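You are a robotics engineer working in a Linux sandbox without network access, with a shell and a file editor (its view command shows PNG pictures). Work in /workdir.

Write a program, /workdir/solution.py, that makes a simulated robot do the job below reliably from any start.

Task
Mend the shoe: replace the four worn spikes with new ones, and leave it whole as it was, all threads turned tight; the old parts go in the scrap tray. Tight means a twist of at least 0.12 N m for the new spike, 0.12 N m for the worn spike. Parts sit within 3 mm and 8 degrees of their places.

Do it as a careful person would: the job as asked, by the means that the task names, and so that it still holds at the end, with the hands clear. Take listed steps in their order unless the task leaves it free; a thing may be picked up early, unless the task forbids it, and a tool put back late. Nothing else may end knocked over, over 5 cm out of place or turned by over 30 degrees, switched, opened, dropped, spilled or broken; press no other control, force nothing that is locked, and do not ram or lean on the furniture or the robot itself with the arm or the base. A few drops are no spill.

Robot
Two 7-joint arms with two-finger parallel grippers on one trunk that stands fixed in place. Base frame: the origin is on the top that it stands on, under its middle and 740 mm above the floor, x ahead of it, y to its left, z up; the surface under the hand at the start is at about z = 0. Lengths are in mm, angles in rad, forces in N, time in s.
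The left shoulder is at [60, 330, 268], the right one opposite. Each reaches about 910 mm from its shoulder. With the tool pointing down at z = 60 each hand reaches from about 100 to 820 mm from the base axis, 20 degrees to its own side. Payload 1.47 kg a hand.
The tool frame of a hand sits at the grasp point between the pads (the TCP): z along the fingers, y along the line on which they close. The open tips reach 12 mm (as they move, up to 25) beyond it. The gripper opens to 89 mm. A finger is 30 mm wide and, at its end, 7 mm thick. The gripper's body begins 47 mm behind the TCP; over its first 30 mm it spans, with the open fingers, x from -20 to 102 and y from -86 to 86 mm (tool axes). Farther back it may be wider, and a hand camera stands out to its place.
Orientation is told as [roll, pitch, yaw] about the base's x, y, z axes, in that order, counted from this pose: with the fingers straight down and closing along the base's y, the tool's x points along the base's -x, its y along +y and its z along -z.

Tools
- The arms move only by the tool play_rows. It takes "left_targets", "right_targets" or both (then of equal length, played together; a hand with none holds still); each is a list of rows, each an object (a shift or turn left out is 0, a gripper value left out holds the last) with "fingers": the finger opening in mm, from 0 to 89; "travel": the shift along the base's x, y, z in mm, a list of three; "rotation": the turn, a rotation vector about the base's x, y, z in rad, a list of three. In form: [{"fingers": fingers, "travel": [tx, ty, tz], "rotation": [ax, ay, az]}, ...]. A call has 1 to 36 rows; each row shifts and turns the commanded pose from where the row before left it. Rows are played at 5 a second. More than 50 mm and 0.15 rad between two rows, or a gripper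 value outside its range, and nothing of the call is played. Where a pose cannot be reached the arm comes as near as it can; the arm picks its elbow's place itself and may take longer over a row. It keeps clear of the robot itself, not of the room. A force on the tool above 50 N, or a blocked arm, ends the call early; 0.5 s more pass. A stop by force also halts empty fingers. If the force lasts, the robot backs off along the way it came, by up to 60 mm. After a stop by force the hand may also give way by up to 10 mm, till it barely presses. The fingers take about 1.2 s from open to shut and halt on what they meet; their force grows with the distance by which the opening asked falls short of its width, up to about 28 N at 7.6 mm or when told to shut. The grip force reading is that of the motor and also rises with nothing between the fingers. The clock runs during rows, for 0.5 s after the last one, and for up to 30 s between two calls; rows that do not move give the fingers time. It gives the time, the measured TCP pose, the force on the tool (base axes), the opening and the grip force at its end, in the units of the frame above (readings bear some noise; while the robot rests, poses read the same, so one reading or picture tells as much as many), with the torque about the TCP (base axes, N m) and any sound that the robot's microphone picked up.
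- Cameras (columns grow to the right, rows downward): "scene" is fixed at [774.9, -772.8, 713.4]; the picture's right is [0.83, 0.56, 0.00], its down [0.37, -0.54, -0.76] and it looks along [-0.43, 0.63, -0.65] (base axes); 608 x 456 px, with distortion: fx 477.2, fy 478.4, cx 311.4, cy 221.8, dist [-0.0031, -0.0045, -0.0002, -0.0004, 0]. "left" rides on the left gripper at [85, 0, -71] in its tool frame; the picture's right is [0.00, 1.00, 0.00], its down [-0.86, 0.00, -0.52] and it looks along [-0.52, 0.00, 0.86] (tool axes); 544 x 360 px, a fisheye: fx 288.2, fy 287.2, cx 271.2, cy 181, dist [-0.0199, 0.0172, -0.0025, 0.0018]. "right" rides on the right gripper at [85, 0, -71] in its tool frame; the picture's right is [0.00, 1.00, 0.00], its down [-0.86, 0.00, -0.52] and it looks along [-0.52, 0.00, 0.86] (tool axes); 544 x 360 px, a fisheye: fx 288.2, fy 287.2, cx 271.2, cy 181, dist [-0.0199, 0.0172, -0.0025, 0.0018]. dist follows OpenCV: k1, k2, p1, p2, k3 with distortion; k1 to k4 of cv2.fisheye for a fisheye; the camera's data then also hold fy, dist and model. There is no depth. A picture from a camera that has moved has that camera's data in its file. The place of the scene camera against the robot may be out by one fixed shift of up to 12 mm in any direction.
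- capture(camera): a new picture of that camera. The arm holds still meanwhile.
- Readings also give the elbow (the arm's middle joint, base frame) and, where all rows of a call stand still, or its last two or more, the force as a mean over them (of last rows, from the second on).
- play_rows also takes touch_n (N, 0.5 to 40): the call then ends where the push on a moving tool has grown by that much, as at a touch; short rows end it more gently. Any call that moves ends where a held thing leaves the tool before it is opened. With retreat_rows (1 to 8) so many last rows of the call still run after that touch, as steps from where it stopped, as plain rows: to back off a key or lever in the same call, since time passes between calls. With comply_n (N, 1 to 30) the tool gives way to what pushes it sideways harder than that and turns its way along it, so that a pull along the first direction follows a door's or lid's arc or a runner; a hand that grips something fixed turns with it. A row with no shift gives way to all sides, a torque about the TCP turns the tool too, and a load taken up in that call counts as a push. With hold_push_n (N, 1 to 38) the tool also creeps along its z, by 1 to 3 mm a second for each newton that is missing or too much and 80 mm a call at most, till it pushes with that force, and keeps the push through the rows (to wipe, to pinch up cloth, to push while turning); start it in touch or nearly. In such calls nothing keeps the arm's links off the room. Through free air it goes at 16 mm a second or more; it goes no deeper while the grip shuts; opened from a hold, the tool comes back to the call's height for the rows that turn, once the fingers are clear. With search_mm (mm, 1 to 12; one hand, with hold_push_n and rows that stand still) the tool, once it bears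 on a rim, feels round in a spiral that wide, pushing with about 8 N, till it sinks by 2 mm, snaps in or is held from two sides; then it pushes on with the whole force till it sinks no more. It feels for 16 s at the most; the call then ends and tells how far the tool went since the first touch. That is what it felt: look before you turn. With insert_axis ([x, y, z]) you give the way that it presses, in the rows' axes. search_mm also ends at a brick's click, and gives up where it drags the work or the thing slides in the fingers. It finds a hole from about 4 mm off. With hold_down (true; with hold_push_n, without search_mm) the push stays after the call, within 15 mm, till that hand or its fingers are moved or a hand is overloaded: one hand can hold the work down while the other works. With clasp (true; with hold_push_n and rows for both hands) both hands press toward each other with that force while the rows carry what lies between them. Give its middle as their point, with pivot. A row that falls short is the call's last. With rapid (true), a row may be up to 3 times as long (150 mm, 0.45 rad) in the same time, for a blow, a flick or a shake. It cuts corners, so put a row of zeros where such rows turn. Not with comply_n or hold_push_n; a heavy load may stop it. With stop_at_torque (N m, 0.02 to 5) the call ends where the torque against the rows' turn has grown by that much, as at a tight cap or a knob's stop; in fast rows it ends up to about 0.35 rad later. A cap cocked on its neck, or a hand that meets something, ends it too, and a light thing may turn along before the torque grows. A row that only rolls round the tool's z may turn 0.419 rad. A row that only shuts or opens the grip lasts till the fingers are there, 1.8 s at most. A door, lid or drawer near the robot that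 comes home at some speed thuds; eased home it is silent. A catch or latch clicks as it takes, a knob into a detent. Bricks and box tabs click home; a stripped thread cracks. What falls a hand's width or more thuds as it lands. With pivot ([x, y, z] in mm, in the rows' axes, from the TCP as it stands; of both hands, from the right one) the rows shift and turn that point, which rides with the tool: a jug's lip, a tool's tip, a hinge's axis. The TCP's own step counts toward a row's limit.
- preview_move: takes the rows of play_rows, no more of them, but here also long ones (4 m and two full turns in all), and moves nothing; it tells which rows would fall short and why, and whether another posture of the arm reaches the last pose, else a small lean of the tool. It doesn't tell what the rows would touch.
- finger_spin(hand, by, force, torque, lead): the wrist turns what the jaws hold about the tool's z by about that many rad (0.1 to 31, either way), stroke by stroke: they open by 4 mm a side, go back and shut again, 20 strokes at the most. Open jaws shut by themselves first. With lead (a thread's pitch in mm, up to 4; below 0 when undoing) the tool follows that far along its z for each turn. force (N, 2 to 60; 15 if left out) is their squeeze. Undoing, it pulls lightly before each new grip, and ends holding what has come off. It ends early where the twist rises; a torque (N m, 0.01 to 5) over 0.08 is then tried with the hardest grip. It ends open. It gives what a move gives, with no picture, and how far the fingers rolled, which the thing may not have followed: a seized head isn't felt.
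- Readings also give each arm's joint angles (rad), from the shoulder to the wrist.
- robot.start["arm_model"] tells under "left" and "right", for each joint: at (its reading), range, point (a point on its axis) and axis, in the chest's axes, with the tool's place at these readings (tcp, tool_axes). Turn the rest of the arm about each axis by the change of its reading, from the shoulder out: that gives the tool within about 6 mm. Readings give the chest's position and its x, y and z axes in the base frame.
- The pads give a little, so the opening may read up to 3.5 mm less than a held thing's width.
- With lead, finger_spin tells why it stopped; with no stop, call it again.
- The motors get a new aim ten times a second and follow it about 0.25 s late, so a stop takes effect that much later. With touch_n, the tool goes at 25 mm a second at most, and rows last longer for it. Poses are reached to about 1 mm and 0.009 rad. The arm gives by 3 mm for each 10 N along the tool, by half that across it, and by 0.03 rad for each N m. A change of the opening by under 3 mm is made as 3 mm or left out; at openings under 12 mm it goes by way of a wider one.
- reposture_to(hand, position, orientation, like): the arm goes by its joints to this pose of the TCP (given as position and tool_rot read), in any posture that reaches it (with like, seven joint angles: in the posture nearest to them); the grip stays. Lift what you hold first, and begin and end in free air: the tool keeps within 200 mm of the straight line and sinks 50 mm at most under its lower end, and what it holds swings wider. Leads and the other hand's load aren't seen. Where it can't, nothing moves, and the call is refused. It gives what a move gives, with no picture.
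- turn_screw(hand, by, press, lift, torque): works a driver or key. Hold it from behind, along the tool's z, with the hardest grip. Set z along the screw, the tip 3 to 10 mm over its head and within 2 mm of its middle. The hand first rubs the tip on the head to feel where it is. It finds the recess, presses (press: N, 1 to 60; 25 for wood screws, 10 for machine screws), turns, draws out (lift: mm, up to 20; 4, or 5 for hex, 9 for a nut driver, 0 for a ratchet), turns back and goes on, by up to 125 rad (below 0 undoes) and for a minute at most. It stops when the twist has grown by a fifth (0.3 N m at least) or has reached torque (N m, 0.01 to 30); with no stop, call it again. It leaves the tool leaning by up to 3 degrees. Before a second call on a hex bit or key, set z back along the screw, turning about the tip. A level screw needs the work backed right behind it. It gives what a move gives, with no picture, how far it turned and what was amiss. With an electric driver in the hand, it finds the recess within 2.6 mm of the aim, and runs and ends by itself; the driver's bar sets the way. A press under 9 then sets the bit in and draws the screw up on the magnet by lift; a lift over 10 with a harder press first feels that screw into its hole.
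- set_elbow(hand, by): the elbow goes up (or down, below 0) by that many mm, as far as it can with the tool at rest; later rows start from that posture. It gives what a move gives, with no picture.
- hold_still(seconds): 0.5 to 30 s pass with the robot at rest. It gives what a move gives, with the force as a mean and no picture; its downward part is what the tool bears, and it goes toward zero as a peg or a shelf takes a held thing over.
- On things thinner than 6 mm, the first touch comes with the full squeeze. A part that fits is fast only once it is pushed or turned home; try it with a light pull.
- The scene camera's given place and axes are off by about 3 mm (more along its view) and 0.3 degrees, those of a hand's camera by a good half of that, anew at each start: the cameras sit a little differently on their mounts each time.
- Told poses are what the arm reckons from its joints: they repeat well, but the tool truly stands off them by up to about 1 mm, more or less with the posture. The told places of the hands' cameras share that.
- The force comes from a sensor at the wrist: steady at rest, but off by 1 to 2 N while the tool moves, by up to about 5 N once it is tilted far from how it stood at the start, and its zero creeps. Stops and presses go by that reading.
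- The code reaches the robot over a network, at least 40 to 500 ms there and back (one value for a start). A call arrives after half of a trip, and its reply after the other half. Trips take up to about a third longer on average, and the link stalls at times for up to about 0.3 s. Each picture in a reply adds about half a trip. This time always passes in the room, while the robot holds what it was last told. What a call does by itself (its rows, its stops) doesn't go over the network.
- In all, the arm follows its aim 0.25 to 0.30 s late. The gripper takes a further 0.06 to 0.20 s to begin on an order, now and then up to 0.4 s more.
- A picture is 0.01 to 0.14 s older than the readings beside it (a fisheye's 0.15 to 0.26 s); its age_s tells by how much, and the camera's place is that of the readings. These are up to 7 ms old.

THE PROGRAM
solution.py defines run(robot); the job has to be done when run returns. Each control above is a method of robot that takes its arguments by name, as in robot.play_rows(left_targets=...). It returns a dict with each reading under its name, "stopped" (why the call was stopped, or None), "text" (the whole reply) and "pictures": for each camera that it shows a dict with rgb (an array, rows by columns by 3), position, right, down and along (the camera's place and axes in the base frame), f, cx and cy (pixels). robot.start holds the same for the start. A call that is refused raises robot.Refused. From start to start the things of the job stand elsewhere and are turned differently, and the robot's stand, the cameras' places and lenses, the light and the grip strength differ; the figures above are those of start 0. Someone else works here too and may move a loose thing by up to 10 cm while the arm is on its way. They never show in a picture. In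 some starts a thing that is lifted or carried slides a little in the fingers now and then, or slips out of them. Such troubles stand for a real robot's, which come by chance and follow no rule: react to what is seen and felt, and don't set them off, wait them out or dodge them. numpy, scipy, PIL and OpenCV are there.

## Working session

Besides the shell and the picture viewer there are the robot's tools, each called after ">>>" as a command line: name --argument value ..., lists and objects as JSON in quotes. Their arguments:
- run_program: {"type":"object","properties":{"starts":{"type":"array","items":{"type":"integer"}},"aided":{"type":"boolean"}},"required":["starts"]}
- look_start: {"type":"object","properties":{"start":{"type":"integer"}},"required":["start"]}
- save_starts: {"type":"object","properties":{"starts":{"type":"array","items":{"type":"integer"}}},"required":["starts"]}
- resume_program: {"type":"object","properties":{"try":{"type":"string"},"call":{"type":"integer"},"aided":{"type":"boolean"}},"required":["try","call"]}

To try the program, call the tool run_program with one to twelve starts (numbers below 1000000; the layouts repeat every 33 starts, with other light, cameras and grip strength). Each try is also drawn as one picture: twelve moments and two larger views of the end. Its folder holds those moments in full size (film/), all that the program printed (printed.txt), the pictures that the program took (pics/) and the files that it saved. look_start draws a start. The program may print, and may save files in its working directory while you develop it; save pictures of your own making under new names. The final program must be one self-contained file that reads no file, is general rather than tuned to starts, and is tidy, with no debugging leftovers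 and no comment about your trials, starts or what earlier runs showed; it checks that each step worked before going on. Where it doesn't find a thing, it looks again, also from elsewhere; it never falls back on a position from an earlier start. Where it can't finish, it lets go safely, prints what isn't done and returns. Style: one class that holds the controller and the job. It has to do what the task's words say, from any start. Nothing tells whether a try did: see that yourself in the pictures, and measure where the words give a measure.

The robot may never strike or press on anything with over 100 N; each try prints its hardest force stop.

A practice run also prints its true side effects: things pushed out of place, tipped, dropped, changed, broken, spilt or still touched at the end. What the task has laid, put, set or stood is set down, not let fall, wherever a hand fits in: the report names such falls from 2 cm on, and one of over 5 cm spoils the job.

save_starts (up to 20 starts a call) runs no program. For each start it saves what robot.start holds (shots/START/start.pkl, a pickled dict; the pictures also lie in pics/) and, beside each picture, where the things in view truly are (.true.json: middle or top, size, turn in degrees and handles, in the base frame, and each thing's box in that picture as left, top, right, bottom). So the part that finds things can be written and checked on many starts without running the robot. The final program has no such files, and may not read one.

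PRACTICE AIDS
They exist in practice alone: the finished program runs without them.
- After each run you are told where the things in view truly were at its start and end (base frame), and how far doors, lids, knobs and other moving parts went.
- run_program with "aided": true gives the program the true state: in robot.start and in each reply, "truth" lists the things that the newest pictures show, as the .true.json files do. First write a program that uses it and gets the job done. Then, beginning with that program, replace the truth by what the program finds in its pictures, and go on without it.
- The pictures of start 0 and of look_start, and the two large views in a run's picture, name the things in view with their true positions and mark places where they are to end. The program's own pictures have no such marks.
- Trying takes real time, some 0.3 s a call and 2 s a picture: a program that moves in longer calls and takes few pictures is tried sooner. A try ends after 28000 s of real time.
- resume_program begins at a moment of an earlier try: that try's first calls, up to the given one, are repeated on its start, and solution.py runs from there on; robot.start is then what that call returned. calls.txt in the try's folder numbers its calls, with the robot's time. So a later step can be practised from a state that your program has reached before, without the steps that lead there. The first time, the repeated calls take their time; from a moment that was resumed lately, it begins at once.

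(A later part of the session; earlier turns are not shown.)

```bash
cd /workdir; cat src/c_class.py
```

```text
class Cobbler:
    """The controller and the job."""

    def __init__(self, robot):
        self.robot, self.readings = robot, robot.start
        self.troubles = (RuntimeError, ValueError, robot.Refused)
        self.arms = {hand: model_arm(robot.start, hand) for hand in HANDS}
        self.hand_balls = hand_balls(OPEN)
        self.random = np.random.default_rng(0)
        self.hand = None            # the hand at work; the other one is parked
        self.parking = {}           # hand -> joint angles
        self.trail = {hand: [] for hand in HANDS}  # the postures through which each arm has travelled
        self.knocks = 0             # each one makes the arms keep farther off things on their way
        self.upward = False         # whether the tool comes from straight above, or else along the fingers
        self.held = None            # the spike in the hand: its kind and its pose in the tool frame
        self.shoe = None            # pose of the shoe
        self.sightings = []         # of spikes in their sockets, to place the shoe and the cameras
        self.corrections = {camera: np.eye(4) for camera in ("scene", *HANDS)}
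        self.seen = {}              # socket -> what the pictures last showed in it
        self.state = {}             # socket -> "sound", "worn", "empty", "started", "amiss" or "tight"
        self.worn = []              # the sockets that held worn spikes
        self.able = {}              # socket -> the hands that can work on it
        self.boxes = {"tray": None, "block": None}
        self.box_patches = {"tray": [], "block": []}  # the best views of each where it now stands
        self.loose = {"new": [], "worn": []}
        self.scrapped = []          # where worn spikes lie in the tray
        self.target = None          # where the spike lies that the hand is after
        self.last_place = None      # where a spike last left the hand
        self.turned = Counter()     # socket -> how far its new spike has been screwed in
        self.tries, self.failures = Counter(), Counter()  # by the step's name
        self.checked = False        # whether the work has been looked over since the last step
        self.missed = []            # places where a spike was not got
        self.variety = 0.05         # scatter on the prices, so that a step that failed is tried another way

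    # ------------------------------------------------------------------------------------------ the room

    def joints(self, hand):
        return np.array(self.readings[hand + "_joint angles"])

    def tool(self, hand=None):
        hand = hand or self.hand
        turn = Rotation.from_euler("xyz", self.readings[hand + "_tool_rot"]).as_rotvec()
        return pose_at(self.readings[hand + "_position"], turn) @ FINGERS_DOWN

    def grip_width(self):
        return self.readings[self.hand + "_grip_width"]

    def sockets(self, *states):
        return [socket for socket, state in self.state.items() if state in states]

    def socket_at(self, socket, height=SEATED):
        return carry(self.shoe, (*SOCKETS[socket], height))

    def box_solid(self, kind, top=None):
        length, width, height = TRAY_SIZE if kind == "tray" else BLOCK_SIZE
        if self.boxes[kind] is None:
            return np.empty((0, 8))
        return placed([(0, 0, 0, length / 2, width / 2, 0, 0, top or height)], self.boxes[kind])

    def solids(self):
        """All that the arms have to stay off, but for the bench, the mast and each other."""
        solids = [STAND, [(*arm.shoulder[:2], 0, 0, 0, 64, 0, 14) for arm in self.arms.values()],
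                  placed([*SHOE, *FOOT_PLATE, *KEEP_OUT], self.shoe), self.box_solid("block"),
                  placed([(x, y, 0, 0, 0, SPIKE_RADIUS, SOLE, SEATED + 7) for x, y in SOCKETS], self.shoe),
                  self.box_solid("tray", TRAY_FLOOR)]
        if self.boxes["tray"] is not None:
            length, width, height = TRAY_SIZE[0] / 2 - 3, TRAY_SIZE[1] / 2 - 3, TRAY_SIZE[2]
            walls = [wall for side in (1, -1) for wall in ((side * length, 0, 0, 0, width, 4, 0, height),
                                                           (0, side * width, 0, length, 0, 4, 0, height))]
            solids.append(placed(walls, self.boxes["tray"]))
        solids += [[(x, y, 0, 0, 0, SPIKE_RADIUS, 0, round(z) + 8)] for x, y, z in self.loose["new"]
                   if self.target is None or distance(self.target, (x, y, z)) > 15]
        return np.concatenate(solids)

    def floors(self, point):
        """The heights at which a thing can rest at this spot, from the top down."""
        under = np.concatenate([placed([*SHOE, *FOOT_PLATE], self.shoe), self.box_solid("block"),
                                self.box_solid("tray", TRAY_FLOOR)])
        return sorted({0.0} | {solid[7] for solid in under if outline_distance(point, solid) < 0}, reverse=True)

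    def within_bench(self, points):
        """How far points lie inside the bench's edge."""
        return -outline_distance(points, placed(BENCH, self.shoe)[0])

    def model_fingers(self, opening):
        self.hand_balls = hand_balls(opening)
        for arm in self.arms.values():
            arm.centres[arm.link == 7, :3] = carry(arm.tool, self.hand_balls[:, :3])

    def balls(self, hand, joints):
        arm = self.arms[hand]
        return np.c_[ball_centres(arm, joints[None])[0], arm.radius]

    def other_arm(self, hand):
        """The mast, and the other arm as it will stand while this hand works."""
        other = HANDS[hand == "left"]
        joints = self.parking.get(other) if other == self.hand else None
        return np.concatenate([MAST, self.balls(other, self.joints(other) if joints is None else joints)])

    def spare(self, centres, radius, margin, robot_balls, travelling):
        """The least room that rows of balls have beyond their margins; on the way, margins are wider."""
        room = np.minimum(solid_distance(centres, self.solids()), centres[..., 2] - 28 * travelling) - radius
        own = ball_distance(centres, robot_balls) - radius
        if travelling:
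            return np.minimum(room - np.maximum(margin, 12), own - 37).min(-1)
        return np.minimum((room - margin) * np.where(margin < 4, 6, 1), own - 17).min(-1)

    def hand_spare(self, poses, travelling=False):
        centres = self.hand_balls[:, :3] @ poses[:, :3, :3].swapaxes(1, 2) + poses[:, None, :3, 3]
        posts = [self.balls(hand, self.joints(hand))[self.arms[hand].link == 0] for hand in HANDS]
        return self.spare(centres, *self.hand_balls[:, 3:].T, np.concatenate([MAST, *posts]), travelling)

    def arm_spare(self, hand, joints, travelling=False):
        """Room to spare in rows of postures: from the room, the robot itself and the joints' ends."""
        arm = self.arms[hand]
        centres = ball_centres(arm, joints).astype(np.float32)
        some, (a, b) = arm.link >= 2, arm.pairs
        return np.min([
            self.spare(centres[:, some], arm.radius[some], arm.margin[some], self.other_arm(hand), travelling),
            (distance(centres[:, a], centres[:, b]) - arm.gaps).min(1),
            120 * (np.minimum(joints - arm.limits[0], arm.limits[1] - joints).min(1) - 0.12),
            60 * (elbow_rise(arm, joints) + 0.1),
            950 - centres[..., 2].max(1)], axis=0)

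    def link_room(self, joints):
        """How far the working arm's links, whose touch the wrist can't feel, are from all else."""
        arm = self.arms[self.hand]
        some = (arm.link >= 2) & (arm.link <= 6)
        centres = ball_centres(arm, joints)[:, some]
        room = np.min([solid_distance(centres, self.solids()), centres[..., 2],
                       ball_distance(centres, self.other_arm(self.hand)) - 3], axis=0)
        return (room - arm.radius[some]).min(1)

    # ------------------------------------------------------------------------------------------ planning

    def plan(self, options, hands, approach=True):
        """Postures for the options, cheapest first; hands maps hands to prices.

        An option has a tool pose and a price, and may list the poses that the tool then goes through.
        With approach, the tool has to come to its pose out of free air, along the fingers or from above.
        """
        if not options:
            return []
        spare = self.hand_spare(np.array([option.pose for option in options]), not approach)
        extras = crowding(spare) + self.variety * self.random.random(len(spare))
        options = [amended(option, upward=upward, price=option.price + extra + 0.3 * upward)
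                   for option, room, extra in zip(options, spare, extras) if room >= 0
                   for upward in (False, True) if not upward or approach and option.pose[2, 2] > -0.95]
        options.sort(key=lambda option: option.price)
        plans = []
        for first in range(0, len(options), 24):
            batch = options[first:first + 24]
            for hand, extra in hands.items():
                extra += 1.5 * (hand != self.hand)
                if not plans or min(plan.price for plan in plans) > batch[0].price + extra + 1.0:
                    plans += [amended(batch[row], hand=hand, entry=entry, price=batch[row].price + extra + price)
                              for row, entry, price in zip(*self.postures(hand, batch, approach))]
        return sorted(plans, key=lambda plan: plan.price)

    def postures(self, hand, options, approach):
        """Indices of the options that suit the hand, the postures in free air to start from, and their prices."""
        arm, present = self.arms[hand], self.joints(hand)
        paths = np.array([[option.pose, *getattr(option, "then", ())] for option in options])
        poses, upward = paths[:, 0], np.array([option.upward for option in options])
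        seeds = seed_postures(arm, poses, present)
        index = np.repeat(np.arange(len(poses)), seeds.shape[1])
        seeds = seeds.reshape(-1, 7) + self.random.normal(0, 0.2 * self.variety, (len(index), 7))
        joints, reached = reach(arm, seeds, poses[index], 22)
        index, joints = index[reached], wrapped(joints[reached])
        twins = wrapped(joints * (1, -1, 1, 1, 1, 1, 1) + (np.pi, 0, np.pi, 0, 0, 0, 0))  # the shoulder turned over
        nearer = joint_way(present, twins) < joint_way(present, joints)
        index, joints = np.append(index, index[nearer]), np.concatenate([joints, twins[nearer]])
        kept = np.all((joints > arm.limits[0]) & (joints < arm.limits[1]), axis=1)
        if not kept.any():
            return (), (), ()
        index, joints = index[kept], joints[kept]
        spare = self.arm_spare(hand, joints, not approach)

        def follow(joints, rows, goals):
            moved, reached = reach(arm, joints[rows], goals, 2)
            smooth = np.abs(moved - joints[rows])[:, :6].max(1) < 0.2
            spare[rows] = np.minimum(spare[rows], np.where(reached & smooth, self.arm_spare(hand, moved), -1))
            joints[rows] = moved

        onward = joints.copy()
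        for step in range(1, paths.shape[1]):
            rows = np.flatnonzero(spare >= 0)
            if len(rows):
                follow(onward, rows, paths[index[rows], step])
        confined = np.full(len(index), approach)
        for back in range(20, 221, 20):
            rows = np.flatnonzero((spare >= 0) & confined)
            if len(rows):
                follow(joints, rows, drawn_back(poses[index[rows]], back, upward[index[rows]]))
                if back >= HOVER:
                    confined[rows] = self.arm_spare(hand, joints[rows], True) < (6 if back < 140 else 0)
        kept = (spare >= 0) & ~confined
        return index[kept], joints[kept], crowding(spare[kept]) + 0.3 * joint_way(present, joints[kept])

    def route(self, goal, wanted, low):
        """Postures through which the working arm gets to the goal with the wanted room to spare, or None.

        Trees of free moves grow from both ends till they meet; near a tight end less room will do.
        With low, the tool stays low over the bench, where a spike that slips out can be found again.
        """
        hand, arm = self.hand, self.arms[self.hand]
        effort = 1 if wanted > 5 else 3

        def spare(postures):
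            room = self.arm_spare(hand, postures, True)
            if low:
                places = tool_poses(arm, postures)[:, :3, 3]
                room = np.min([room, 350 - places[:, 2], self.within_bench(places) - 50], axis=0)
            return room

        ends = np.array([self.joints(hand), goal])
        at_ends = spare(ends) - 2

        def advance(a, b):
            """b if the move is free, else the last roomy posture on the way."""
            way = np.linspace(a, b, int(np.abs(b - a) @ LEVERS / 25) + 2)
            needed = np.minimum(wanted, (at_ends + 0.06 * np.abs(way[:, None] - ends) @ LEVERS).min(1))
            best = a
            for part in np.array_split(np.arange(len(way)), len(way) // 24 + 1):
                for index, surplus in zip(part, spare(way[part]) - needed[part]):
                    if surplus < 0:
                        return best
                    best = way[index] if surplus > 4 else best
            return b

        def grow(tree, toward):
            chain = tree[np.argmin(joint_way(np.array([chain[-1] for chain in tree]), toward))]
            tree.append(chain + [advance(chain[-1], toward)])
            return tree[-1]

        def aims():
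            yield goal
            for posture in self.trail[hand][::-1][:4 * effort ** 2]:
                yield from (posture, posture)
            for spread in (0.25, 0.5, 0.8, 1.2, 0.5, 1.2) * effort:
                some = ends[0] + self.random.uniform(-0.2, 1.2, (500, 1)) * (goal - ends[0])
                some = np.clip(some + self.random.normal(0, spread, some.shape), *arm.limits)
                yield from some[spare(some) > wanted + 8][:50]

        trees = [[ends[0]]], [[ends[1]]]
        for turn, aim in enumerate(aims()):
            one = grow(trees[turn % 2], aim)
            other = grow(trees[1 - turn % 2], one[-1])
            if other[-1] is one[-1]:
                chain, stops = other + one[::-1] if turn % 2 else one + other[::-1], []
                while len(chain) > 1:
                    skip = next(k for k in range(len(chain) - 1, 0, -1)
                                if k == 1 or advance(chain[0], chain[k]) is chain[k])
                    chain = chain[skip:]
                    stops.append(chain[0])
                return stops
        return None

    # -------------------------------------------------------------------------------------------- moving

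    def take_readings(self, readings):
        self.readings = readings
        if self.held and self.grip_width() < 17:
            self.held, self.last_place = None, self.tool()[:3, 3] * (1, 1, 0) + STEM_END * UP
            raise RuntimeError("the spike has slipped out of the fingers")

    def play(self, rows, all_the_way=True, **feel):
        """Play rows; tells whether they ended on the touch or twist asked for, and raises on any other stop."""
        if rows[-1].get("fingers"):
            self.held = None
        self.take_readings(self.robot.play_rows(**{self.hand + "_targets": rows}, **feel))
        stopped = self.readings["stopped"]
        if stopped and not feel.keys() & {"touch_n", "stop_at_torque", "search_mm"}:
            raise RuntimeError(stopped)
        if all_the_way and "out of reach" in self.readings["text"]:
            raise RuntimeError("the arm fell short")
        return bool(stopped)

    def rows_to(self, goal, step):
        shift, turn = difference(goal, self.tool())
        count = int(max(np.linalg.norm(shift) / step, np.linalg.norm(turn) / 0.14)) + 1
        return [{"travel": (shift / count).tolist(), "rotation": (turn / count).tolist()}] * count

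    def move(self, goal, exact=False):
        """Warily straight to a pose, unless that would swing the arm into something."""
        rows = self.rows_to(goal, 10)
        pose, track = self.tool(), [self.joints(self.hand)[None]]
        for row in rows:
            pose = pose_at(pose[:3, 3] + row["travel"], row["rotation"]) @ shifted(pose, -pose[:3, 3])
            track.append(reach(self.arms[self.hand], track[-1], pose[None], 2)[0])
        room = self.link_room(np.concatenate(track))
        if room.min() < min(7, room[0] - 1):
            raise RuntimeError("the arm has no room for a move")
        if self.play(rows, touch_n=WARY):
            raise RuntimeError("the hand met something on its way")
        if exact and distance(self.tool()[:3, 3], goal[:3, 3]) > 1.1:
            self.play(self.rows_to(goal, 10))

    def feel_toward(self, goal, expected, force=3.0):
        """Slowly to a pose; tells whether the tool met something first.

        A touch that comes farther from the pose than expected counts only if it comes again at the same place.
        """
        left = np.inf
        while self.play(self.rows_to(goal, 1.5), touch_n=force):
            before, left = left, distance(self.tool()[:3, 3], goal[:3, 3])
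            if left <= expected or left > before - 0.8:
                return True
        return False

    def twist(self, angle, per_row, **feel):
        """Turn the tool about the vertical, rising or sinking with the thread."""
        count = int(np.ceil(abs(angle) / per_row))
        row = {"rotation": [0, 0, angle / count], "travel": [0, 0, angle / count * PITCH / (2 * np.pi)]}
        return self.play([row] * count, **feel)

    def shut(self):
        self.play([{"fingers": 0}])
        if not 20 < self.grip_width() < 29:
            raise RuntimeError("the fingers didn't close on a spike's rim")

    def release(self):
        self.model_fingers(OPEN)
        self.play([{"fingers": OPEN}])

    def backed(self, pose, distance):
        return drawn_back(pose, distance, self.upward)

    def withdraw(self):
        """Draw the tool back into free air, the way it came."""
        start, joints, way = self.tool(), self.joints(self.hand)[None], 0
        while way < 220 and self.arm_spare(self.hand, joints, True)[0] < 6:
            joints, reached = reach(self.arms[self.hand], joints, self.backed(start, way + 20)[None], 3)
            if not reached[0] or way >= 20 and self.link_room(joints)[0] < 7:
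                break
            if way >= HOVER and self.hand_spare(self.backed(start, way + 20)[None])[0] < 0:
                break
            way += 20
        for _ in range(2 if way else 0):  # the first stop may only be the end of a push
            if not self.play(self.rows_to(self.backed(start, way), 10), all_the_way=False, touch_n=WARY):
                return

    def reposture(self, posture):
        pose = tool_poses(self.arms[self.hand], posture[None])[0]
        angles = Rotation.from_matrix((pose @ FINGERS_DOWN)[:3, :3]).as_euler("xyz")
        self.take_readings(self.robot.reposture_to(hand=self.hand, position=pose[:3, 3].tolist(),
                                                   orientation=angles.tolist(), like=posture.tolist()))
        return self.readings["stopped"]

    def swing(self, goal):
        """By the joints to a posture, in legs that keep the tool near a straight line; tells whether it got there."""
        arm = self.arms[self.hand]
        legs = [(self.joints(self.hand), goal)]
        while legs:
            start, end = legs.pop()
            way = tool_poses(arm, np.linspace(start, end, 15))[:, :3, 3]
            bulge, sag = distance(way, np.linspace(way[0], way[-1], 15)).max(), way[[0, -1], 2].min() - way[:, 2].min()
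            if bulge > 110 or sag > 25:
                legs += [((start + end) / 2, end), (start, (start + end) / 2)]
                continue
            try:
                stopped = self.reposture(end)
            except self.robot.Refused:
                return False
            if stopped:
                self.knocks += 1
                self.reposture(start)
                raise RuntimeError(stopped)
            if distance(*ball_centres(arm, np.array([self.joints(self.hand), end]))).max() > 45:
                return False
        return True

    def travel(self, goals):
        """Take the working arm to the first of some postures to which there is a way; returns its index."""
        distinct = []
        for index, goal in enumerate(goals):
            apart = 0.4 * len(distinct) ** 1.5
            if len(distinct) < 5 and all(joint_way(goals[other], goal) > apart for other in distinct):
                distinct.append(index)
        rooms = sorted({12 + 30 * min(self.knocks, 2), 12, 2}, reverse=True)
        for low, wanted, index in product((True, False) if self.held else (False,), rooms, distinct):
            stops = self.route(goals[index], wanted, low)
            if stops is not None and all(self.swing(stop) for stop in stops):
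                self.trail[self.hand] += stops
                return index
        raise RuntimeError("there is no free way for the arm")

    def choose_hand(self, plans):
        """Change to the hand of the best plan, and keep the plans for that hand."""
        if not plans:
            raise RuntimeError("no hand can get there")
        if plans[0].hand != self.hand:
            self.park()
            self.hand = plans[0].hand
        return [plan for plan in plans if plan.hand == self.hand]

    def go(self, plans):
        """Take up the best plan that can be reached: bring the arm to where its approach begins."""
        plans = self.choose_hand(plans)
        plan = plans[self.travel([plan.entry for plan in plans])]
        self.upward = plan.upward
        return plan

    def park(self):
        """Fold the working arm outward, away from the shoe and from the other arm, as far as the room allows."""
        hand, present = self.hand, self.joints(self.hand)
        arm, other = self.arms[hand], self.arms[HANDS[hand == "left"]]
        base, lean, upper, elbow = self.random.uniform((-2.7, -0.7, -1.0, 1.2), (0.8, 0.6, 1.0, 2.6), (2000, 4)).T
        postures = np.transpose([base, lean, upper, elbow, 0 * base, np.clip(np.pi - elbow - lean, 0.5, 2.2),
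                                 0 * base + np.clip(present[6], -2.5, 2.5)])
        spare = self.arm_spare(hand, postures, True)
        postures, spare = postures[spare > 8], spare[spare > 8]
        centres = ball_centres(arm, postures)
        busy = np.concatenate([carry(self.shoe, [(x, 0, 0) for x in (-350, -150, 50, 200)]), [other.shoulder]])
        nearness = np.maximum(0, 1 - distance(centres[:, :, None, :2], busy[:, :2]).min(2) / 550)
        sockets = carry(self.shoe, np.c_[SOCKETS, np.zeros(len(SOCKETS))])
        beside = (distance(centres[:, :, None, :2], sockets[:, :2]).min(2) - arm.radius)[:, arm.link > 0].min(1)
        prices = (25 * (nearness ** 2).mean(1) + 30 * crowding(beside / 3) + 0.45 * joint_way(present, postures)
                  + crowding(spare / 3) / 2
                  + np.maximum(0, 300 - tool_poses(arm, postures)[:, 2, 3]) / 50)
        usual = [self.parking[hand]] if hand in self.parking else []  # the other hand's plans count on it
        self.travel(usual + list(postures[np.argsort(prices)]))
        self.parking[hand] = self.joints(hand)

    def free_hands(self):
        return {self.hand: 0} if self.held else dict.fromkeys(HANDS, 0)
```

```bash
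cd /workdir; sed -n 1,330p src/e_job.py
```

```text
    # ------------------------------------------------------------------------------------------ handling

    def fetch(self, kind, hands):
        """Find a loose spike and pick it up."""
        self.search(lambda: self.loose[kind], f"a loose {kind} spike")
        here = self.tool()[:3, 3] if self.last_place is None else self.last_place
        misses = lambda point: sum(distance(point, place) < 30 for place in self.missed)
        near = min(self.loose[kind], key=lambda point: 400 * misses(point) + 600 * (self.floors(point)[0] == TRAY_FLOOR)
                   + 10 * point[2] + distance(point, here))
        self.missed.append(near)
        views = [self.look_at(near, hands={hand: price / 2 for hand, price in hands.items()})]
        spike = self.locate(kind, near, views)
        while len(views) < 3 and (spike.misfit > 0.13 or len(views) < 2 and tilt(spike.pose) > 0.2):
            views.append(self.look_at(spike.pose[:3, 3], unlike=views))
            spike = self.locate(kind, spike.pose[:3, 3], views)
        for socket in self.sockets("empty"):
            if distance(spike.pose[:3, 3], self.socket_at(socket)) < 8 and tilt(spike.pose) < 0.3:
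                self.state[socket] = "worn" if kind == "worn" else "amiss"  # it fell in, and the thread may hold it
                return self.forget(kind, spike.pose[:3, 3])
        for _ in range(3):
            if spike.misfit > 0.35:
                self.forget(kind, spike.pose[:3, 3])
                raise RuntimeError("what lies there doesn't look like a spike")
            self.target = spike.pose[:3, 3]
            plans = self.plan(grips(kind, spike.pose, spike.floor), hands)
            if not plans or misses(near) % 3 == 0:
                return self.shove(kind, spike)
            plan = self.go(plans)
            self.move(self.backed(plan.pose, HOVER))
            views = views[-2:] + [self.look()]
            before, spike = spike.pose, self.locate(kind, spike.pose[:3, 3], views)
            grip = shifted(plan.pose, spike.pose[:3, 3] - before[:3, 3])
            agreed = distance(spike.pose[:3, 3], before[:3, 3]) < 6 and distance(spike.pose[:3, 2], before[:3, 2]) < 0.3
            if agreed and spike.misfit < 0.35 and self.hand_spare(grip[None])[0] > -8:
                self.pick_up(kind, spike.pose, grip)
                self.missed.pop()
                return
            self.withdraw()
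        raise RuntimeError("the views of the spike don't agree")

    def forget(self, kind, place):
        self.loose[kind] = [point for point in self.loose[kind] if distance(point, place) > 10]

    def pick_up(self, kind, spike, grip):
        self.move(self.backed(grip, 20), exact=True)
        if self.feel_toward(grip, 1.5, 5) and distance(self.tool()[:3, 3], grip[:3, 3]) > 1.5:
            raise RuntimeError("a finger met something beside the spike")
        self.shut()
        inside = np.linalg.inv(self.tool()) @ spike
        inside[1, 3] = 0
        self.held, self.last_place = Record(kind=kind, inside=inside), None
        self.forget(kind, spike[:3, 3])
        self.withdraw()
        if distance(self.tool()[:3, 3], grip[:3, 3]) < 8:
            self.release()
            raise RuntimeError("the spike is stuck")
        if kind == "new":
            self.look_in_hand()

    def ways_out(self, spike):
        """Shifts by which a spike can slide, for each of 24 directions, priced by the room to grip it afterwards."""
        centre, solids = spike.pose[:3, 3], self.solids()
        kerbs = solids[(solids[:, 7] > spike.floor + 1) & (solids[:, 6] < spike.floor + 15)]
        standing = pose_at((*centre[:2], spike.floor + STEM_END))
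        poses = np.array([grip.pose for grip in grips("new", standing, spike.floor)])
        ways = [[] for _ in range(24)]
        for side, length in product(range(24), (20, 35, 50)):
            way = length * direction(side * np.pi / 12)
            track = np.linspace(centre, centre + way, 10)
            clear = np.min([outline_distance(track, kerb) for kerb in kerbs], axis=0)
            if (clear.min() > min(clear[0], SPIKE_RADIUS) - 3 and self.within_bench(track[-1]) > 40
                    and spike.floor in self.floors(track[-1])):
                share = np.clip(self.hand_spare(shifted(poses, way)) / 10 + 0.2, 0, 1).mean()
                ways[side].append((way, -2 * np.log(share + 0.001)))
        return ways

    def plan_shove(self, spike):
        ways = self.ways_out(spike)
        stands = stands_behind(np.append(spike.pose[:2, 3], spike.floor))
        self.model_fingers(0)
        spare = self.hand_spare(np.array([stand.pose for stand in stands]))
        options = [Record(pose=shifted(stand.pose, 14 * UP), way=way, price=stand.price + price + abs(skew),
                          then=[shifted(stand.pose, share * way) for share in (0, 1 / 3, 2 / 3, 1)])
                   for stand, room in zip(stands, spare) if room >= 0
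                   for skew in (0, 1, -1) for way, price in ways[(stand.side + skew) % 24]]
        options = sorted(options, key=lambda option: option.price)[:20000]
        if options:
            spare = self.hand_spare(np.array([option.then[-1] for option in options]))
            options = [option for option, room in zip(options, spare) if room >= 0]
        plans = self.plan(options, self.free_hands())
        self.model_fingers(OPEN)
        return plans

    def shove(self, kind, spike):
        """Where the open fingers have no room: bring the shut ones down behind a spike and push it into the open."""
        plans = self.choose_hand(self.plan_shove(spike))
        self.play([{"fingers": 0}])
        self.model_fingers(0)
        outside, plan = self.joints(self.hand), self.go(plans)
        entry, centre = self.tool(), spike.pose[:3, 3]
        self.move(plan.pose, exact=True)
        self.feel_toward(plan.then[0], 9)
        self.play(self.rows_to(shifted(self.tool(), plan.way), 3), touch_n=12)
        self.forget(kind, centre)
        self.last_place = centre + plan.way / 2
        self.loose[kind].append(self.last_place)
        for pose in (shifted(self.tool(), 12 * UP), plan.pose, entry):
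            self.move(pose)
        self.travel([outside])
        self.release()

    def plan_put_down(self, spots, floor):
        """Plans to set the held spike down, from 20 mm above, at one of the spots, each a point with its price."""
        options = []
        for price, pitch, height in put_downs(self.held.kind, self.held.inside)[:6]:
            for yaw in np.arange(12) * np.pi / 6:
                tool = tool_pose((0, 0, floor + height), yaw, pitch)
                ahead = (tool @ self.held.inside)[:3, 3]
                for spot, extra in spots:
                    down = shifted(tool, (spot - ahead) * (1, 1, 0))
                    options.append(Record(pose=shifted(down, 20 * UP), then=[down], price=price + extra))
        spare = self.hand_spare(np.array([option.then[0] for option in options]))
        return self.plan([option for option, room in zip(options, spare) if room >= 0], {self.hand: 0})

    def put_down(self, plan, leeway=9):
        """Lower the held spike till it touches, at most leeway above the floor; let go, and draw back."""
        self.move(plan.pose)
        if not self.feel_toward(shifted(plan.then[0], -18 * UP), 21):
            raise RuntimeError("the spike met no floor")
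        if self.tool()[2, 3] > plan.then[0][2, 3] + leeway:
            raise RuntimeError("something is in the way of the spike")
        self.last_place = (self.tool() @ self.held.inside)[:3, 3]
        if self.held.kind == "new":
            self.loose["new"].append(self.last_place)
        elif TRAY_FLOOR in self.floors(self.last_place):
            self.scrapped.append(self.last_place)
        self.release()
        self.move(plan.pose)
        self.withdraw()

    def set_aside(self, takers=HANDS):
        """Set the held spike on an open part of the bench, as upright as can be, to be gripped anew."""
        spots = carry(self.shoe, [(x, y, 0) for x in range(-500, 450, 35) for y in range(-300, 400, 35)])
        far = lambda solids: np.min([outline_distance(spots, solid) for solid in solids], axis=0)
        tall = np.concatenate([placed([*SHOE, *KEEP_OUT], self.shoe), STAND,
                               [(*arm.shoulder[:2], 0, 0, 0, 90, 0, 0) for arm in self.arms.values()]])
        room = np.min([far(tall) - 100, 2 * (far(self.solids()) - 50), self.within_bench(spots) - 90], axis=0)
        stretch = lambda hand: np.abs(distance(spots[:, :2], self.arms[hand].shoulder[:2]) - 420)
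        stretch = np.maximum(stretch(self.hand), np.min([stretch(hand) for hand in takers], axis=0))
        prices = crowding(room / 4) + (stretch / 170) ** 2 + distance(spots, self.tool()[:3, 3]) / 400
        best = [index for index in np.argsort(prices) if room[index] > 0][:10]
        self.put_down(self.go(self.plan_put_down([(spots[index], prices[index]) for index in best], 0)))

    def scrap(self):
        """Lay the held worn spike in the tray."""
        for _ in range(4):
            self.search(lambda: self.boxes["tray"] is not None, "the scrap tray")
            tray = self.boxes["tray"]
            spots = carry(tray, [(x, y, 0) for x in range(-54, 55, 18) for y in range(-32, 33, 16)])
            nearest = lambda spot: min([distance(spot[:2], other[:2]) for other in self.scrapped], default=99)
            plans = self.plan_put_down([(spot, max(0, 45 - nearest(spot)) / 4) for spot in spots], TRAY_FLOOR)
            if not plans:
                self.set_aside([hand for hand in HANDS if hand != self.hand])
                raise RuntimeError("this hand can't get into the tray")
            plan = self.go(plans)
            self.look()
            now = self.boxes["tray"]
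            stayed = now is not None and distance(now[:3, 3], tray[:3, 3]) < 12
            if stayed and self.hand_spare(plan.then[0][None])[0] > -4:
                self.put_down(plan, 14)
                self.look()
                return
        raise RuntimeError("the tray doesn't stay where it was seen")

    # ------------------------------------------------------------------------------------------ screwing

    def plan_at_socket(self, socket, sense, hands):
        """Plans to turn a spike in a socket: sense 1 undoes, -1 does up. Short strokes are the last resort."""
        place = self.socket_at(socket, SEATED + TIP - 0.5)
        poses = np.array([tool_pose(place, yaw) for yaw in np.arange(24) * np.pi / 12])

        def plans(sweep):
            angles = np.linspace(0, sweep, 8)[1:]
            stroke = [rolled(poses, angle) for angle in angles]
            stroke += [shifted(turned, 15 * UP) for turned in stroke[::-1]]
            return self.plan([Record(pose=pose, then=then, sweep=sweep, price=0)
                              for pose, then in zip(poses, np.swapaxes(stroke, 0, 1))], hands)

        return plans(sense * STROKE) or plans(sense * STROKE / 2)

    def over_socket(self, socket, plan, height):
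        """The plan's pose, brought over the socket as it was last seen."""
        return shifted(plan.pose, self.socket_at(socket, height) - plan.pose[:3, 3])

    def roll_back(self, pose):
        """Turn the tool back to where a stroke begins."""
        angle = wrapped(heading(pose) - heading(self.tool()))
        if abs(angle) > 0.1:
            self.twist(angle, 0.3)

    def straddle(self, socket, plan):
        """Lower the open fingers round a spike till they touch the sole; returns the pose in which to grip it."""
        self.move(self.over_socket(socket, plan, SOLE + TIP + 12), exact=True)
        touched = self.feel_toward(self.over_socket(socket, plan, SOLE + TIP - 7), 7.5)
        height = self.tool()[2, 3]
        if not touched or height > SOLE + TIP + 2.5:
            raise RuntimeError("the fingers didn't come down on the sole")
        return self.over_socket(socket, plan, height + 3.5)

    def grip_at(self, socket, home):
        self.roll_back(home)
        if distance(self.tool()[:3, 3], home[:3, 3]) > 1:
            self.move(home, exact=True)
        try:
            self.shut()
        except RuntimeError:
            if self.grip_width() < 10:
                self.state[socket], self.last_place = "empty", self.socket_at(socket)
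            raise

    def leave_socket(self, plan):
        """Lift the tool clear, and draw it back turned as it came."""
        self.move(shifted(self.tool(), 12 * UP))
        self.roll_back(plan.pose)
        self.withdraw()

    def lifts_off(self):
        """Pull lightly; tells whether the gripped spike came along. If not, the pull is eased again."""
        height = self.tool()[2, 3]
        self.play([{"travel": [0, 0, 1.3]}] * 3)
        if self.tool()[2, 3] - height > 2.2 and self.grip_width() > 17:
            return True
        self.play([{"travel": [0, 0, -3.9]}, {"fingers": OPEN}])
        return False

    def unscrew(self, socket, kind):
        plan = self.go(self.plan_at_socket(socket, 1, dict.fromkeys(self.able[socket], 0)))
        self.look()
        home = self.straddle(socket, plan)
        for _ in range(int(7 * np.pi / plan.sweep)):
            self.grip_at(socket, home)
            self.twist(plan.sweep, 0.2)
            if self.lifts_off():
                self.state[socket] = "empty"
                self.held = Record(kind=kind, inside=pose_at((0, 0, TIP - BITE - 1), (np.pi, 0, 0)))
                return self.leave_socket(plan)
        raise RuntimeError("the spike doesn't come out")

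    def insert(self, socket):
        """Start the held new spike in its thread, or set it down for a better grip."""
        if self.hand not in self.able[socket] or not upright_in(self.held.inside):
            return self.set_aside(self.able[socket])
        plan = self.go(self.plan_at_socket(socket, -1, {self.hand: 0}))
        for _ in range(3):
            self.move(self.over_socket(socket, plan, SOLE + self.held.inside[2, 3] + STEM_END + 14))
            self.look_in_hand()
            if not upright_in(self.held.inside):
                break
            if self.start_thread(socket, plan):
                return self.tighten(socket, plan)
            self.move(shifted(self.tool(), 10 * UP))
            self.roll_back(plan.pose)
        self.withdraw()
        self.set_aside(self.able[socket])
        raise RuntimeError("the new spike didn't start in its thread")

    def start_thread(self, socket, plan):
        """Feel the stem into the socket and turn it under a light push; lets go if it then holds against a pull."""
        stem = carry(plan.pose @ self.held.inside, -STEM_END * UP)
        mouth = shifted(plan.pose, self.socket_at(socket, SOLE) - stem)
        self.move(shifted(mouth, 8 * UP), exact=True)
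        if not self.feel_toward(shifted(mouth, -8 * UP), 11):
            return False
        if self.tool()[2, 3] < SOLE + TIP + 0.6:  # the fingertips touch, so the spike sits too deep between them
            self.held.inside[2, 3] -= 4
            return False
        self.play([{}] * 2, hold_push_n=8, search_mm=5)
        pivot = (self.socket_at(socket) - self.tool()[:3, 3]) * (1, 1, 0)
        self.play([{"travel": [0, 0, -1.5]}])
        spike, self.held = self.held, None  # from here on the thread may hold it, so a failure ends in letting go
        self.state[socket], self.turned[socket] = "started", -plan.sweep
        self.twist(plan.sweep, 0.14, pivot=(pivot * (np.linalg.norm(pivot) > 1.5)).tolist())
        self.play([{"travel": [0, 0, 1.0]}])
        if self.lifts_off():
            self.state[socket], self.held = "empty", spike
        return self.state[socket] == "started"

    def tighten(self, socket, plan=None):
        """Screw a started spike home: briskly till it is snug, then with a new grip slowly up to the full twist."""
        if plan is None:
            plan = self.go(self.plan_at_socket(socket, -1, dict.fromkeys(self.able[socket], 0)))
            self.look()
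        else:
            self.move(shifted(self.tool(), 5 * UP))
            self.roll_back(plan.pose)
        home, snug, tight = self.straddle(socket, plan), False, False
        while not tight and self.turned[socket] < 7 * np.pi:
            self.grip_at(socket, home)
            begun = heading(self.tool())
            if snug:
                tight, snug = self.twist(-0.9, 0.03, stop_at_torque=TIGHT), False
            else:
                snug = self.twist(plan.sweep, 0.14, stop_at_torque=SNUG)
            self.turned[socket] += wrapped(begun - heading(self.tool()))
            self.release()
        self.state[socket] = "tight" if tight and self.turned[socket] > LEAST_TURN else "amiss"
        self.leave_socket(plan)
        if self.state[socket] == "amiss":
            raise RuntimeError("the new spike jams early" if tight else "the new spike turns and doesn't get tight")

    # ------------------------------------------------------------------------------------------- the job

    def find_shoe(self):
        """Place the shoe by the pattern of its spikes; if it is hidden, turn the hands' cameras round."""
        views = [read_picture(camera, picture, np.eye(4)) for camera, picture in self.robot.start["pictures"].items()]
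        for self.hand in HANDS * 4:
            score, shoe = max((match_sole(view) for view in views), key=lambda match: match[0])
            if score > 5.5:
                self.shoe = shoe
                for view in views:
                    self.study(view)
                return
            arm = self.arms[self.hand]
            self.play([{"rotation": [0, 0, -np.copysign(0.2, arm.axes[6, 2] * arm.at[6])]}] * 5)
            views = [self.capture(self.hand), self.capture("scene")]
        raise RuntimeError("the shoe is nowhere to be seen")

    def inspect_sole(self, hands, least):
        """Look at the sole from several sides, till a spike has been seen in each socket that should hold one."""
```

```bash
cd /workdir; sed -n 331,800p src/e_job.py
```

```text
        self.seen, views = {}, []
        filled = [socket for socket in range(len(SOCKETS)) if self.state.get(socket) != "empty"]
        while len(views) < 6:
            unseen = [socket for socket in filled if socket not in self.seen]
            if len(views) >= least and not unseen:
                break
            middle = np.mean([self.socket_at(socket) for socket in unseen or filled], axis=0)
            views.append(self.look_at(middle, unlike=views, ranges=(230, 280), hands=hands))

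    def prepare(self):
        if self.shoe is None:
            self.find_shoe()
        for self.hand in HANDS:
            self.release()
            self.park()
        for socket in range(len(SOCKETS)):
            self.able[socket] = [hand for hand in HANDS
                                 if all(self.plan_at_socket(socket, sense, {hand: 0}) for sense in (1, -1))]
        lead = max(HANDS, key=lambda hand: (sum(hand in hands for hands in self.able.values()),
                                            -abs(distance(self.socket_at(3)[:2], self.arms[hand].shoulder[:2]) - 430)))
        self.inspect_sole({lead: 0}, 3)
        if len(self.seen) < len(SOCKETS):
            raise RuntimeError("some of the shoe's spikes can't be made out")
        self.state = {socket: "worn" if kind == "worn" else "sound" for socket, kind in sorted(self.seen.items())}
        self.worn = self.sockets("worn")

    def strays(self):
        """How many worn spikes are out of the shoe, and neither in the hand nor known to be in the tray."""
        out = sum(self.state[socket] != "worn" for socket in self.worn)
        return max(0, out - len(self.scrapped) - bool(self.held and self.held.kind == "worn"))

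    def recover_stray(self):
        self.search(lambda: self.loose["worn"] or not self.strays(), "a worn spike")
        if self.strays():
            self.fetch("worn", self.free_hands())

    def check(self):
        """Look over the tray and the sole, and take the hand clear."""
        if self.boxes["tray"] is not None:
            self.look_at(self.boxes["tray"][:3, 3], ranges=(270, 340))
        self.inspect_sole(self.free_hands(), 1)
        self.park()
        self.checked = True

    def steps(self):
        """What can be done now, most urgent first: (name, action, how often it may be tried)."""
        if not self.state:
            yield "getting ready", self.prepare, 3
        elif self.held and self.held.kind == "worn":
            yield f"laying worn spike {len(self.scrapped) + 1} in the tray", self.scrap, 8
        elif self.held:
            for socket in self.sockets("empty"):
                yield f"starting a new spike in socket {socket + 1}", partial(self.insert, socket), 14
        else:
            for socket in self.sockets("started"):
                yield f"tightening the spike in socket {socket + 1}", partial(self.tighten, socket), 4
            for socket in self.sockets("amiss"):
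                yield f"taking the new spike out of socket {socket + 1}", partial(self.unscrew, socket, "new"), 3
            if self.strays():
                yield f"finding worn spike {len(self.scrapped) + 1}", self.recover_stray, 6
            for socket in self.sockets("empty"):
                hands = {hand: 2.5 * (hand not in self.able[socket]) for hand in HANDS}
                yield f"fetching a new spike for socket {socket + 1}", partial(self.fetch, "new", hands), 16
            for socket in self.sockets("worn"):
                yield f"unscrewing the worn spike in socket {socket + 1}", partial(self.unscrew, socket, "worn"), 4
        if self.held:
            yield "setting the spike down", self.set_aside, 6
        elif self.state and not self.checked:
            yield "checking the work", self.check, 4

    def attempt(self, name, action):
        print(f"{name.capitalize()}.")
        self.variety = min(0.05 + 0.6 * self.failures[name] + 0.2 * max(0, self.tries[name] - 3), 2)
        self.tries[name] += 1
        self.checked = False
        try:
            action()
        except self.troubles as trouble:
            print(f"  That failed: {trouble}.")
            self.failures[name] += 1
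            self.back_off()
        self.target = None

    def back_off(self):
        """After a failure: let go of what is fast, draw back, and see how things stand."""
        for _ in range(2 if self.shoe is not None else 0):
            try:
                if not self.held:
                    self.release()
                self.withdraw()
                self.look("scene")
                self.look()
                return
            except self.troubles as trouble:
                print(f"  While backing off: {trouble}.")

    def report(self):
        left = [f"socket {socket + 1} {lack}" for state, lack in UNFINISHED.items() for socket in self.sockets(state)]
        left += [f"no new spike is seen in socket {socket + 1}" for socket in self.sockets("tight")
                 if self.seen.get(socket) != "new"]
        left += [f"{self.strays()} worn spike(s) not seen in the tray"] if self.strays() else []
        left += [] if self.state else ["the shoe was not inspected"]
        print("Not done: " + "; ".join(left) + "." if left else
              f"Done: {len(self.worn)} spikes replaced and tight, the worn ones are in the tray.")

    def work(self):
        while step := next((step for step in self.steps() if self.tries[step[0]] < step[2]), None):
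            self.attempt(*step[:2])
        self.report()


def run(robot):
    Cobbler(robot).work()
```

```bash
cd /workdir; sed -n 150,262p runs/023_start121/calls.txt | tr '\n' ';' | cut -c1-4000; echo; ls runs/023_start121/pics | grep png | tr '\n' ' '; python - <<'E'
from PIL import Image
import glob
names=['186_right','191_right','197_right','210_right','213_right','219_right','222_right','245_right','247_right']
W=Image.new('RGB',(544*3,360*3))
for i,n in enumerate(names):
    W.paste(Image.open(f'runs/023_start121/pics/{n}.png'),(544*(i%3),360*(i//3)))
W.save('m121.png')
E
```

```text
150 370.0 s reposture_to;151 373.3 s reposture_to;152 374.0 s capture;153 379.3 s reposture_to;154 383.3 s reposture_to;155 386.0 s reposture_to;156 387.2 s play_rows;157 387.9 s capture;158 390.9 s play_rows;159 394.6 s play_rows;160 396.3 s play_rows;161 399.6 s play_rows;162 400.3 s capture;163 404.0 s reposture_to;164 406.1 s reposture_to;165 408.2 s reposture_to;166 411.6 s play_rows;167 415.6 s play_rows;168 417.1 s play_rows;169 418.8 s play_rows;170 421.4 s play_rows;171 423.3 s reposture_to;172 423.9 s capture;173 426.2 s reposture_to;174 427.4 s play_rows;175 428.1 s capture;176 430.9 s play_rows;177 434.6 s play_rows;178 436.4 s play_rows;179 439.7 s play_rows;180 440.4 s capture;181 443.4 s reposture_to;182 446.9 s play_rows;183 447.6 s capture;184 449.1 s play_rows;185 451.7 s play_rows;186 464.0 s play_rows;187 465.2 s play_rows;188 469.1 s play_rows;189 470.2 s play_rows;190 471.7 s play_rows;191 473.4 s play_rows;192 474.6 s play_rows;193 477.1 s play_rows;194 478.7 s play_rows;195 480.4 s play_rows;196 482.4 s play_rows;197 484.0 s play_rows;198 486.4 s play_rows;199 487.5 s play_rows;200 489.2 s play_rows;201 490.7 s play_rows;202 493.3 s play_rows;203 493.9 s capture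;204 495.2 s capture;205 497.9 s reposture_to;206 498.6 s capture;207 502.0 s play_rows;208 505.1 s play_rows;209 506.2 s play_rows;210 508.2 s play_rows;211 509.9 s play_rows;212 512.4 s play_rows;213 513.1 s capture;214 514.4 s capture;215 517.4 s reposture_to;216 518.1 s capture;217 521.7 s play_rows;218 524.8 s play_rows;219 526.0 s play_rows;220 527.9 s play_rows;221 529.6 s play_rows;222 532.1 s play_rows;223 532.8 s capture;224 534.1 s capture;225 537.2 s reposture_to;226 537.9 s capture;227 541.3 s play_rows;228 544.5 s play_rows;229 545.6 s play_rows;230 547.6 s play_rows;231 549.1 s play_rows;232 551.6 s play_rows;233 552.3 s capture;234 553.7 s capture;235 556.9 s reposture_to;236 557.6 s capture;237 561.2 s play_rows;238 564.4 s play_rows;239 565.5 s play_rows;240 567.2 s play_rows;241 568.8 s play_rows;242 571.3 s play_rows;243 572.0 s capture;244 573.3 s capture;245 577.0 s reposture_to;246 577.7 s capture;247 581.1 s play_rows;248 582.2 s play_rows;249 585.5 s play_rows;250 586.7 s play_rows;251 588.4 s play_rows;252 591.5 s play_rows;253 593.0 s play_rows;254 594.8 s play_rows;255 597.1 s play_rows;256 598.8 s play_rows;257 601.9 s play_rows;258 603.4 s play_rows;259 605.2 s play_rows;260 607.5 s play_rows;261 609.2 s play_rows;262 612.3 s play_rows;

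000_left.png 000_right.png 000_scene.png 015_right.png 018_right.png 020_right.png 023_right.png 060_right.png 068_right.png 072_right.png 078_right.png 085_right.png 091_right.png 126_right.png 151_right.png 158_right.png 161_right.png 186_right.png 191_right.png 197_right.png 210_right.png 213_right.png 219_right.png 222_right.png 244_scene.png 245_right.png 247_right.png 254_scene.png 255_right.png 257_right.png 264_scene.png 265_right.png 267_right.png 274_scene.png 275_right.png 277_right.png 284_scene.png 285_right.png 287_right.png 310_right.png 317_right.png 320_right.png 354_right.png 371_right.png 381_scene.png 382_right.png 384_right.png 387_right.png 390_right.png 396_right.png 406_right.png 409_right.png 415_right.png 420_right.png 452_right.png 481_right.png 487_right.png 490_right.png 500_scene.png 501_right.png 505_right.png 511_scene.png 512_right.png 514_right.png 521_scene.png 522_right.png 525_right.png 532_scene.png 533_right.png 537_right.png 545_scene.png 546_right.png 549_right.png 557_scene.png 558_right.png 561_right.png 568_scene.png 569_right.png 572_right.png 579_scene.png 580_right.png 583_right.png 590_scene.png 591_right.png 594_right.png 601_scene.png 602_right.png 607_right.png 616_scene.png 617_right.png 620_right.png 627_scene.png 628_right.png 632_right.png 639_scene.png 640_right.png 645_right.png 653_scene.png 654_right.png 657_right.png 664_scene.png 665_right.png 668_right.png 675_scene.png 676_right.png 681_right.png 683_right.png 685_right.png 
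```

View /workdir/m121.png

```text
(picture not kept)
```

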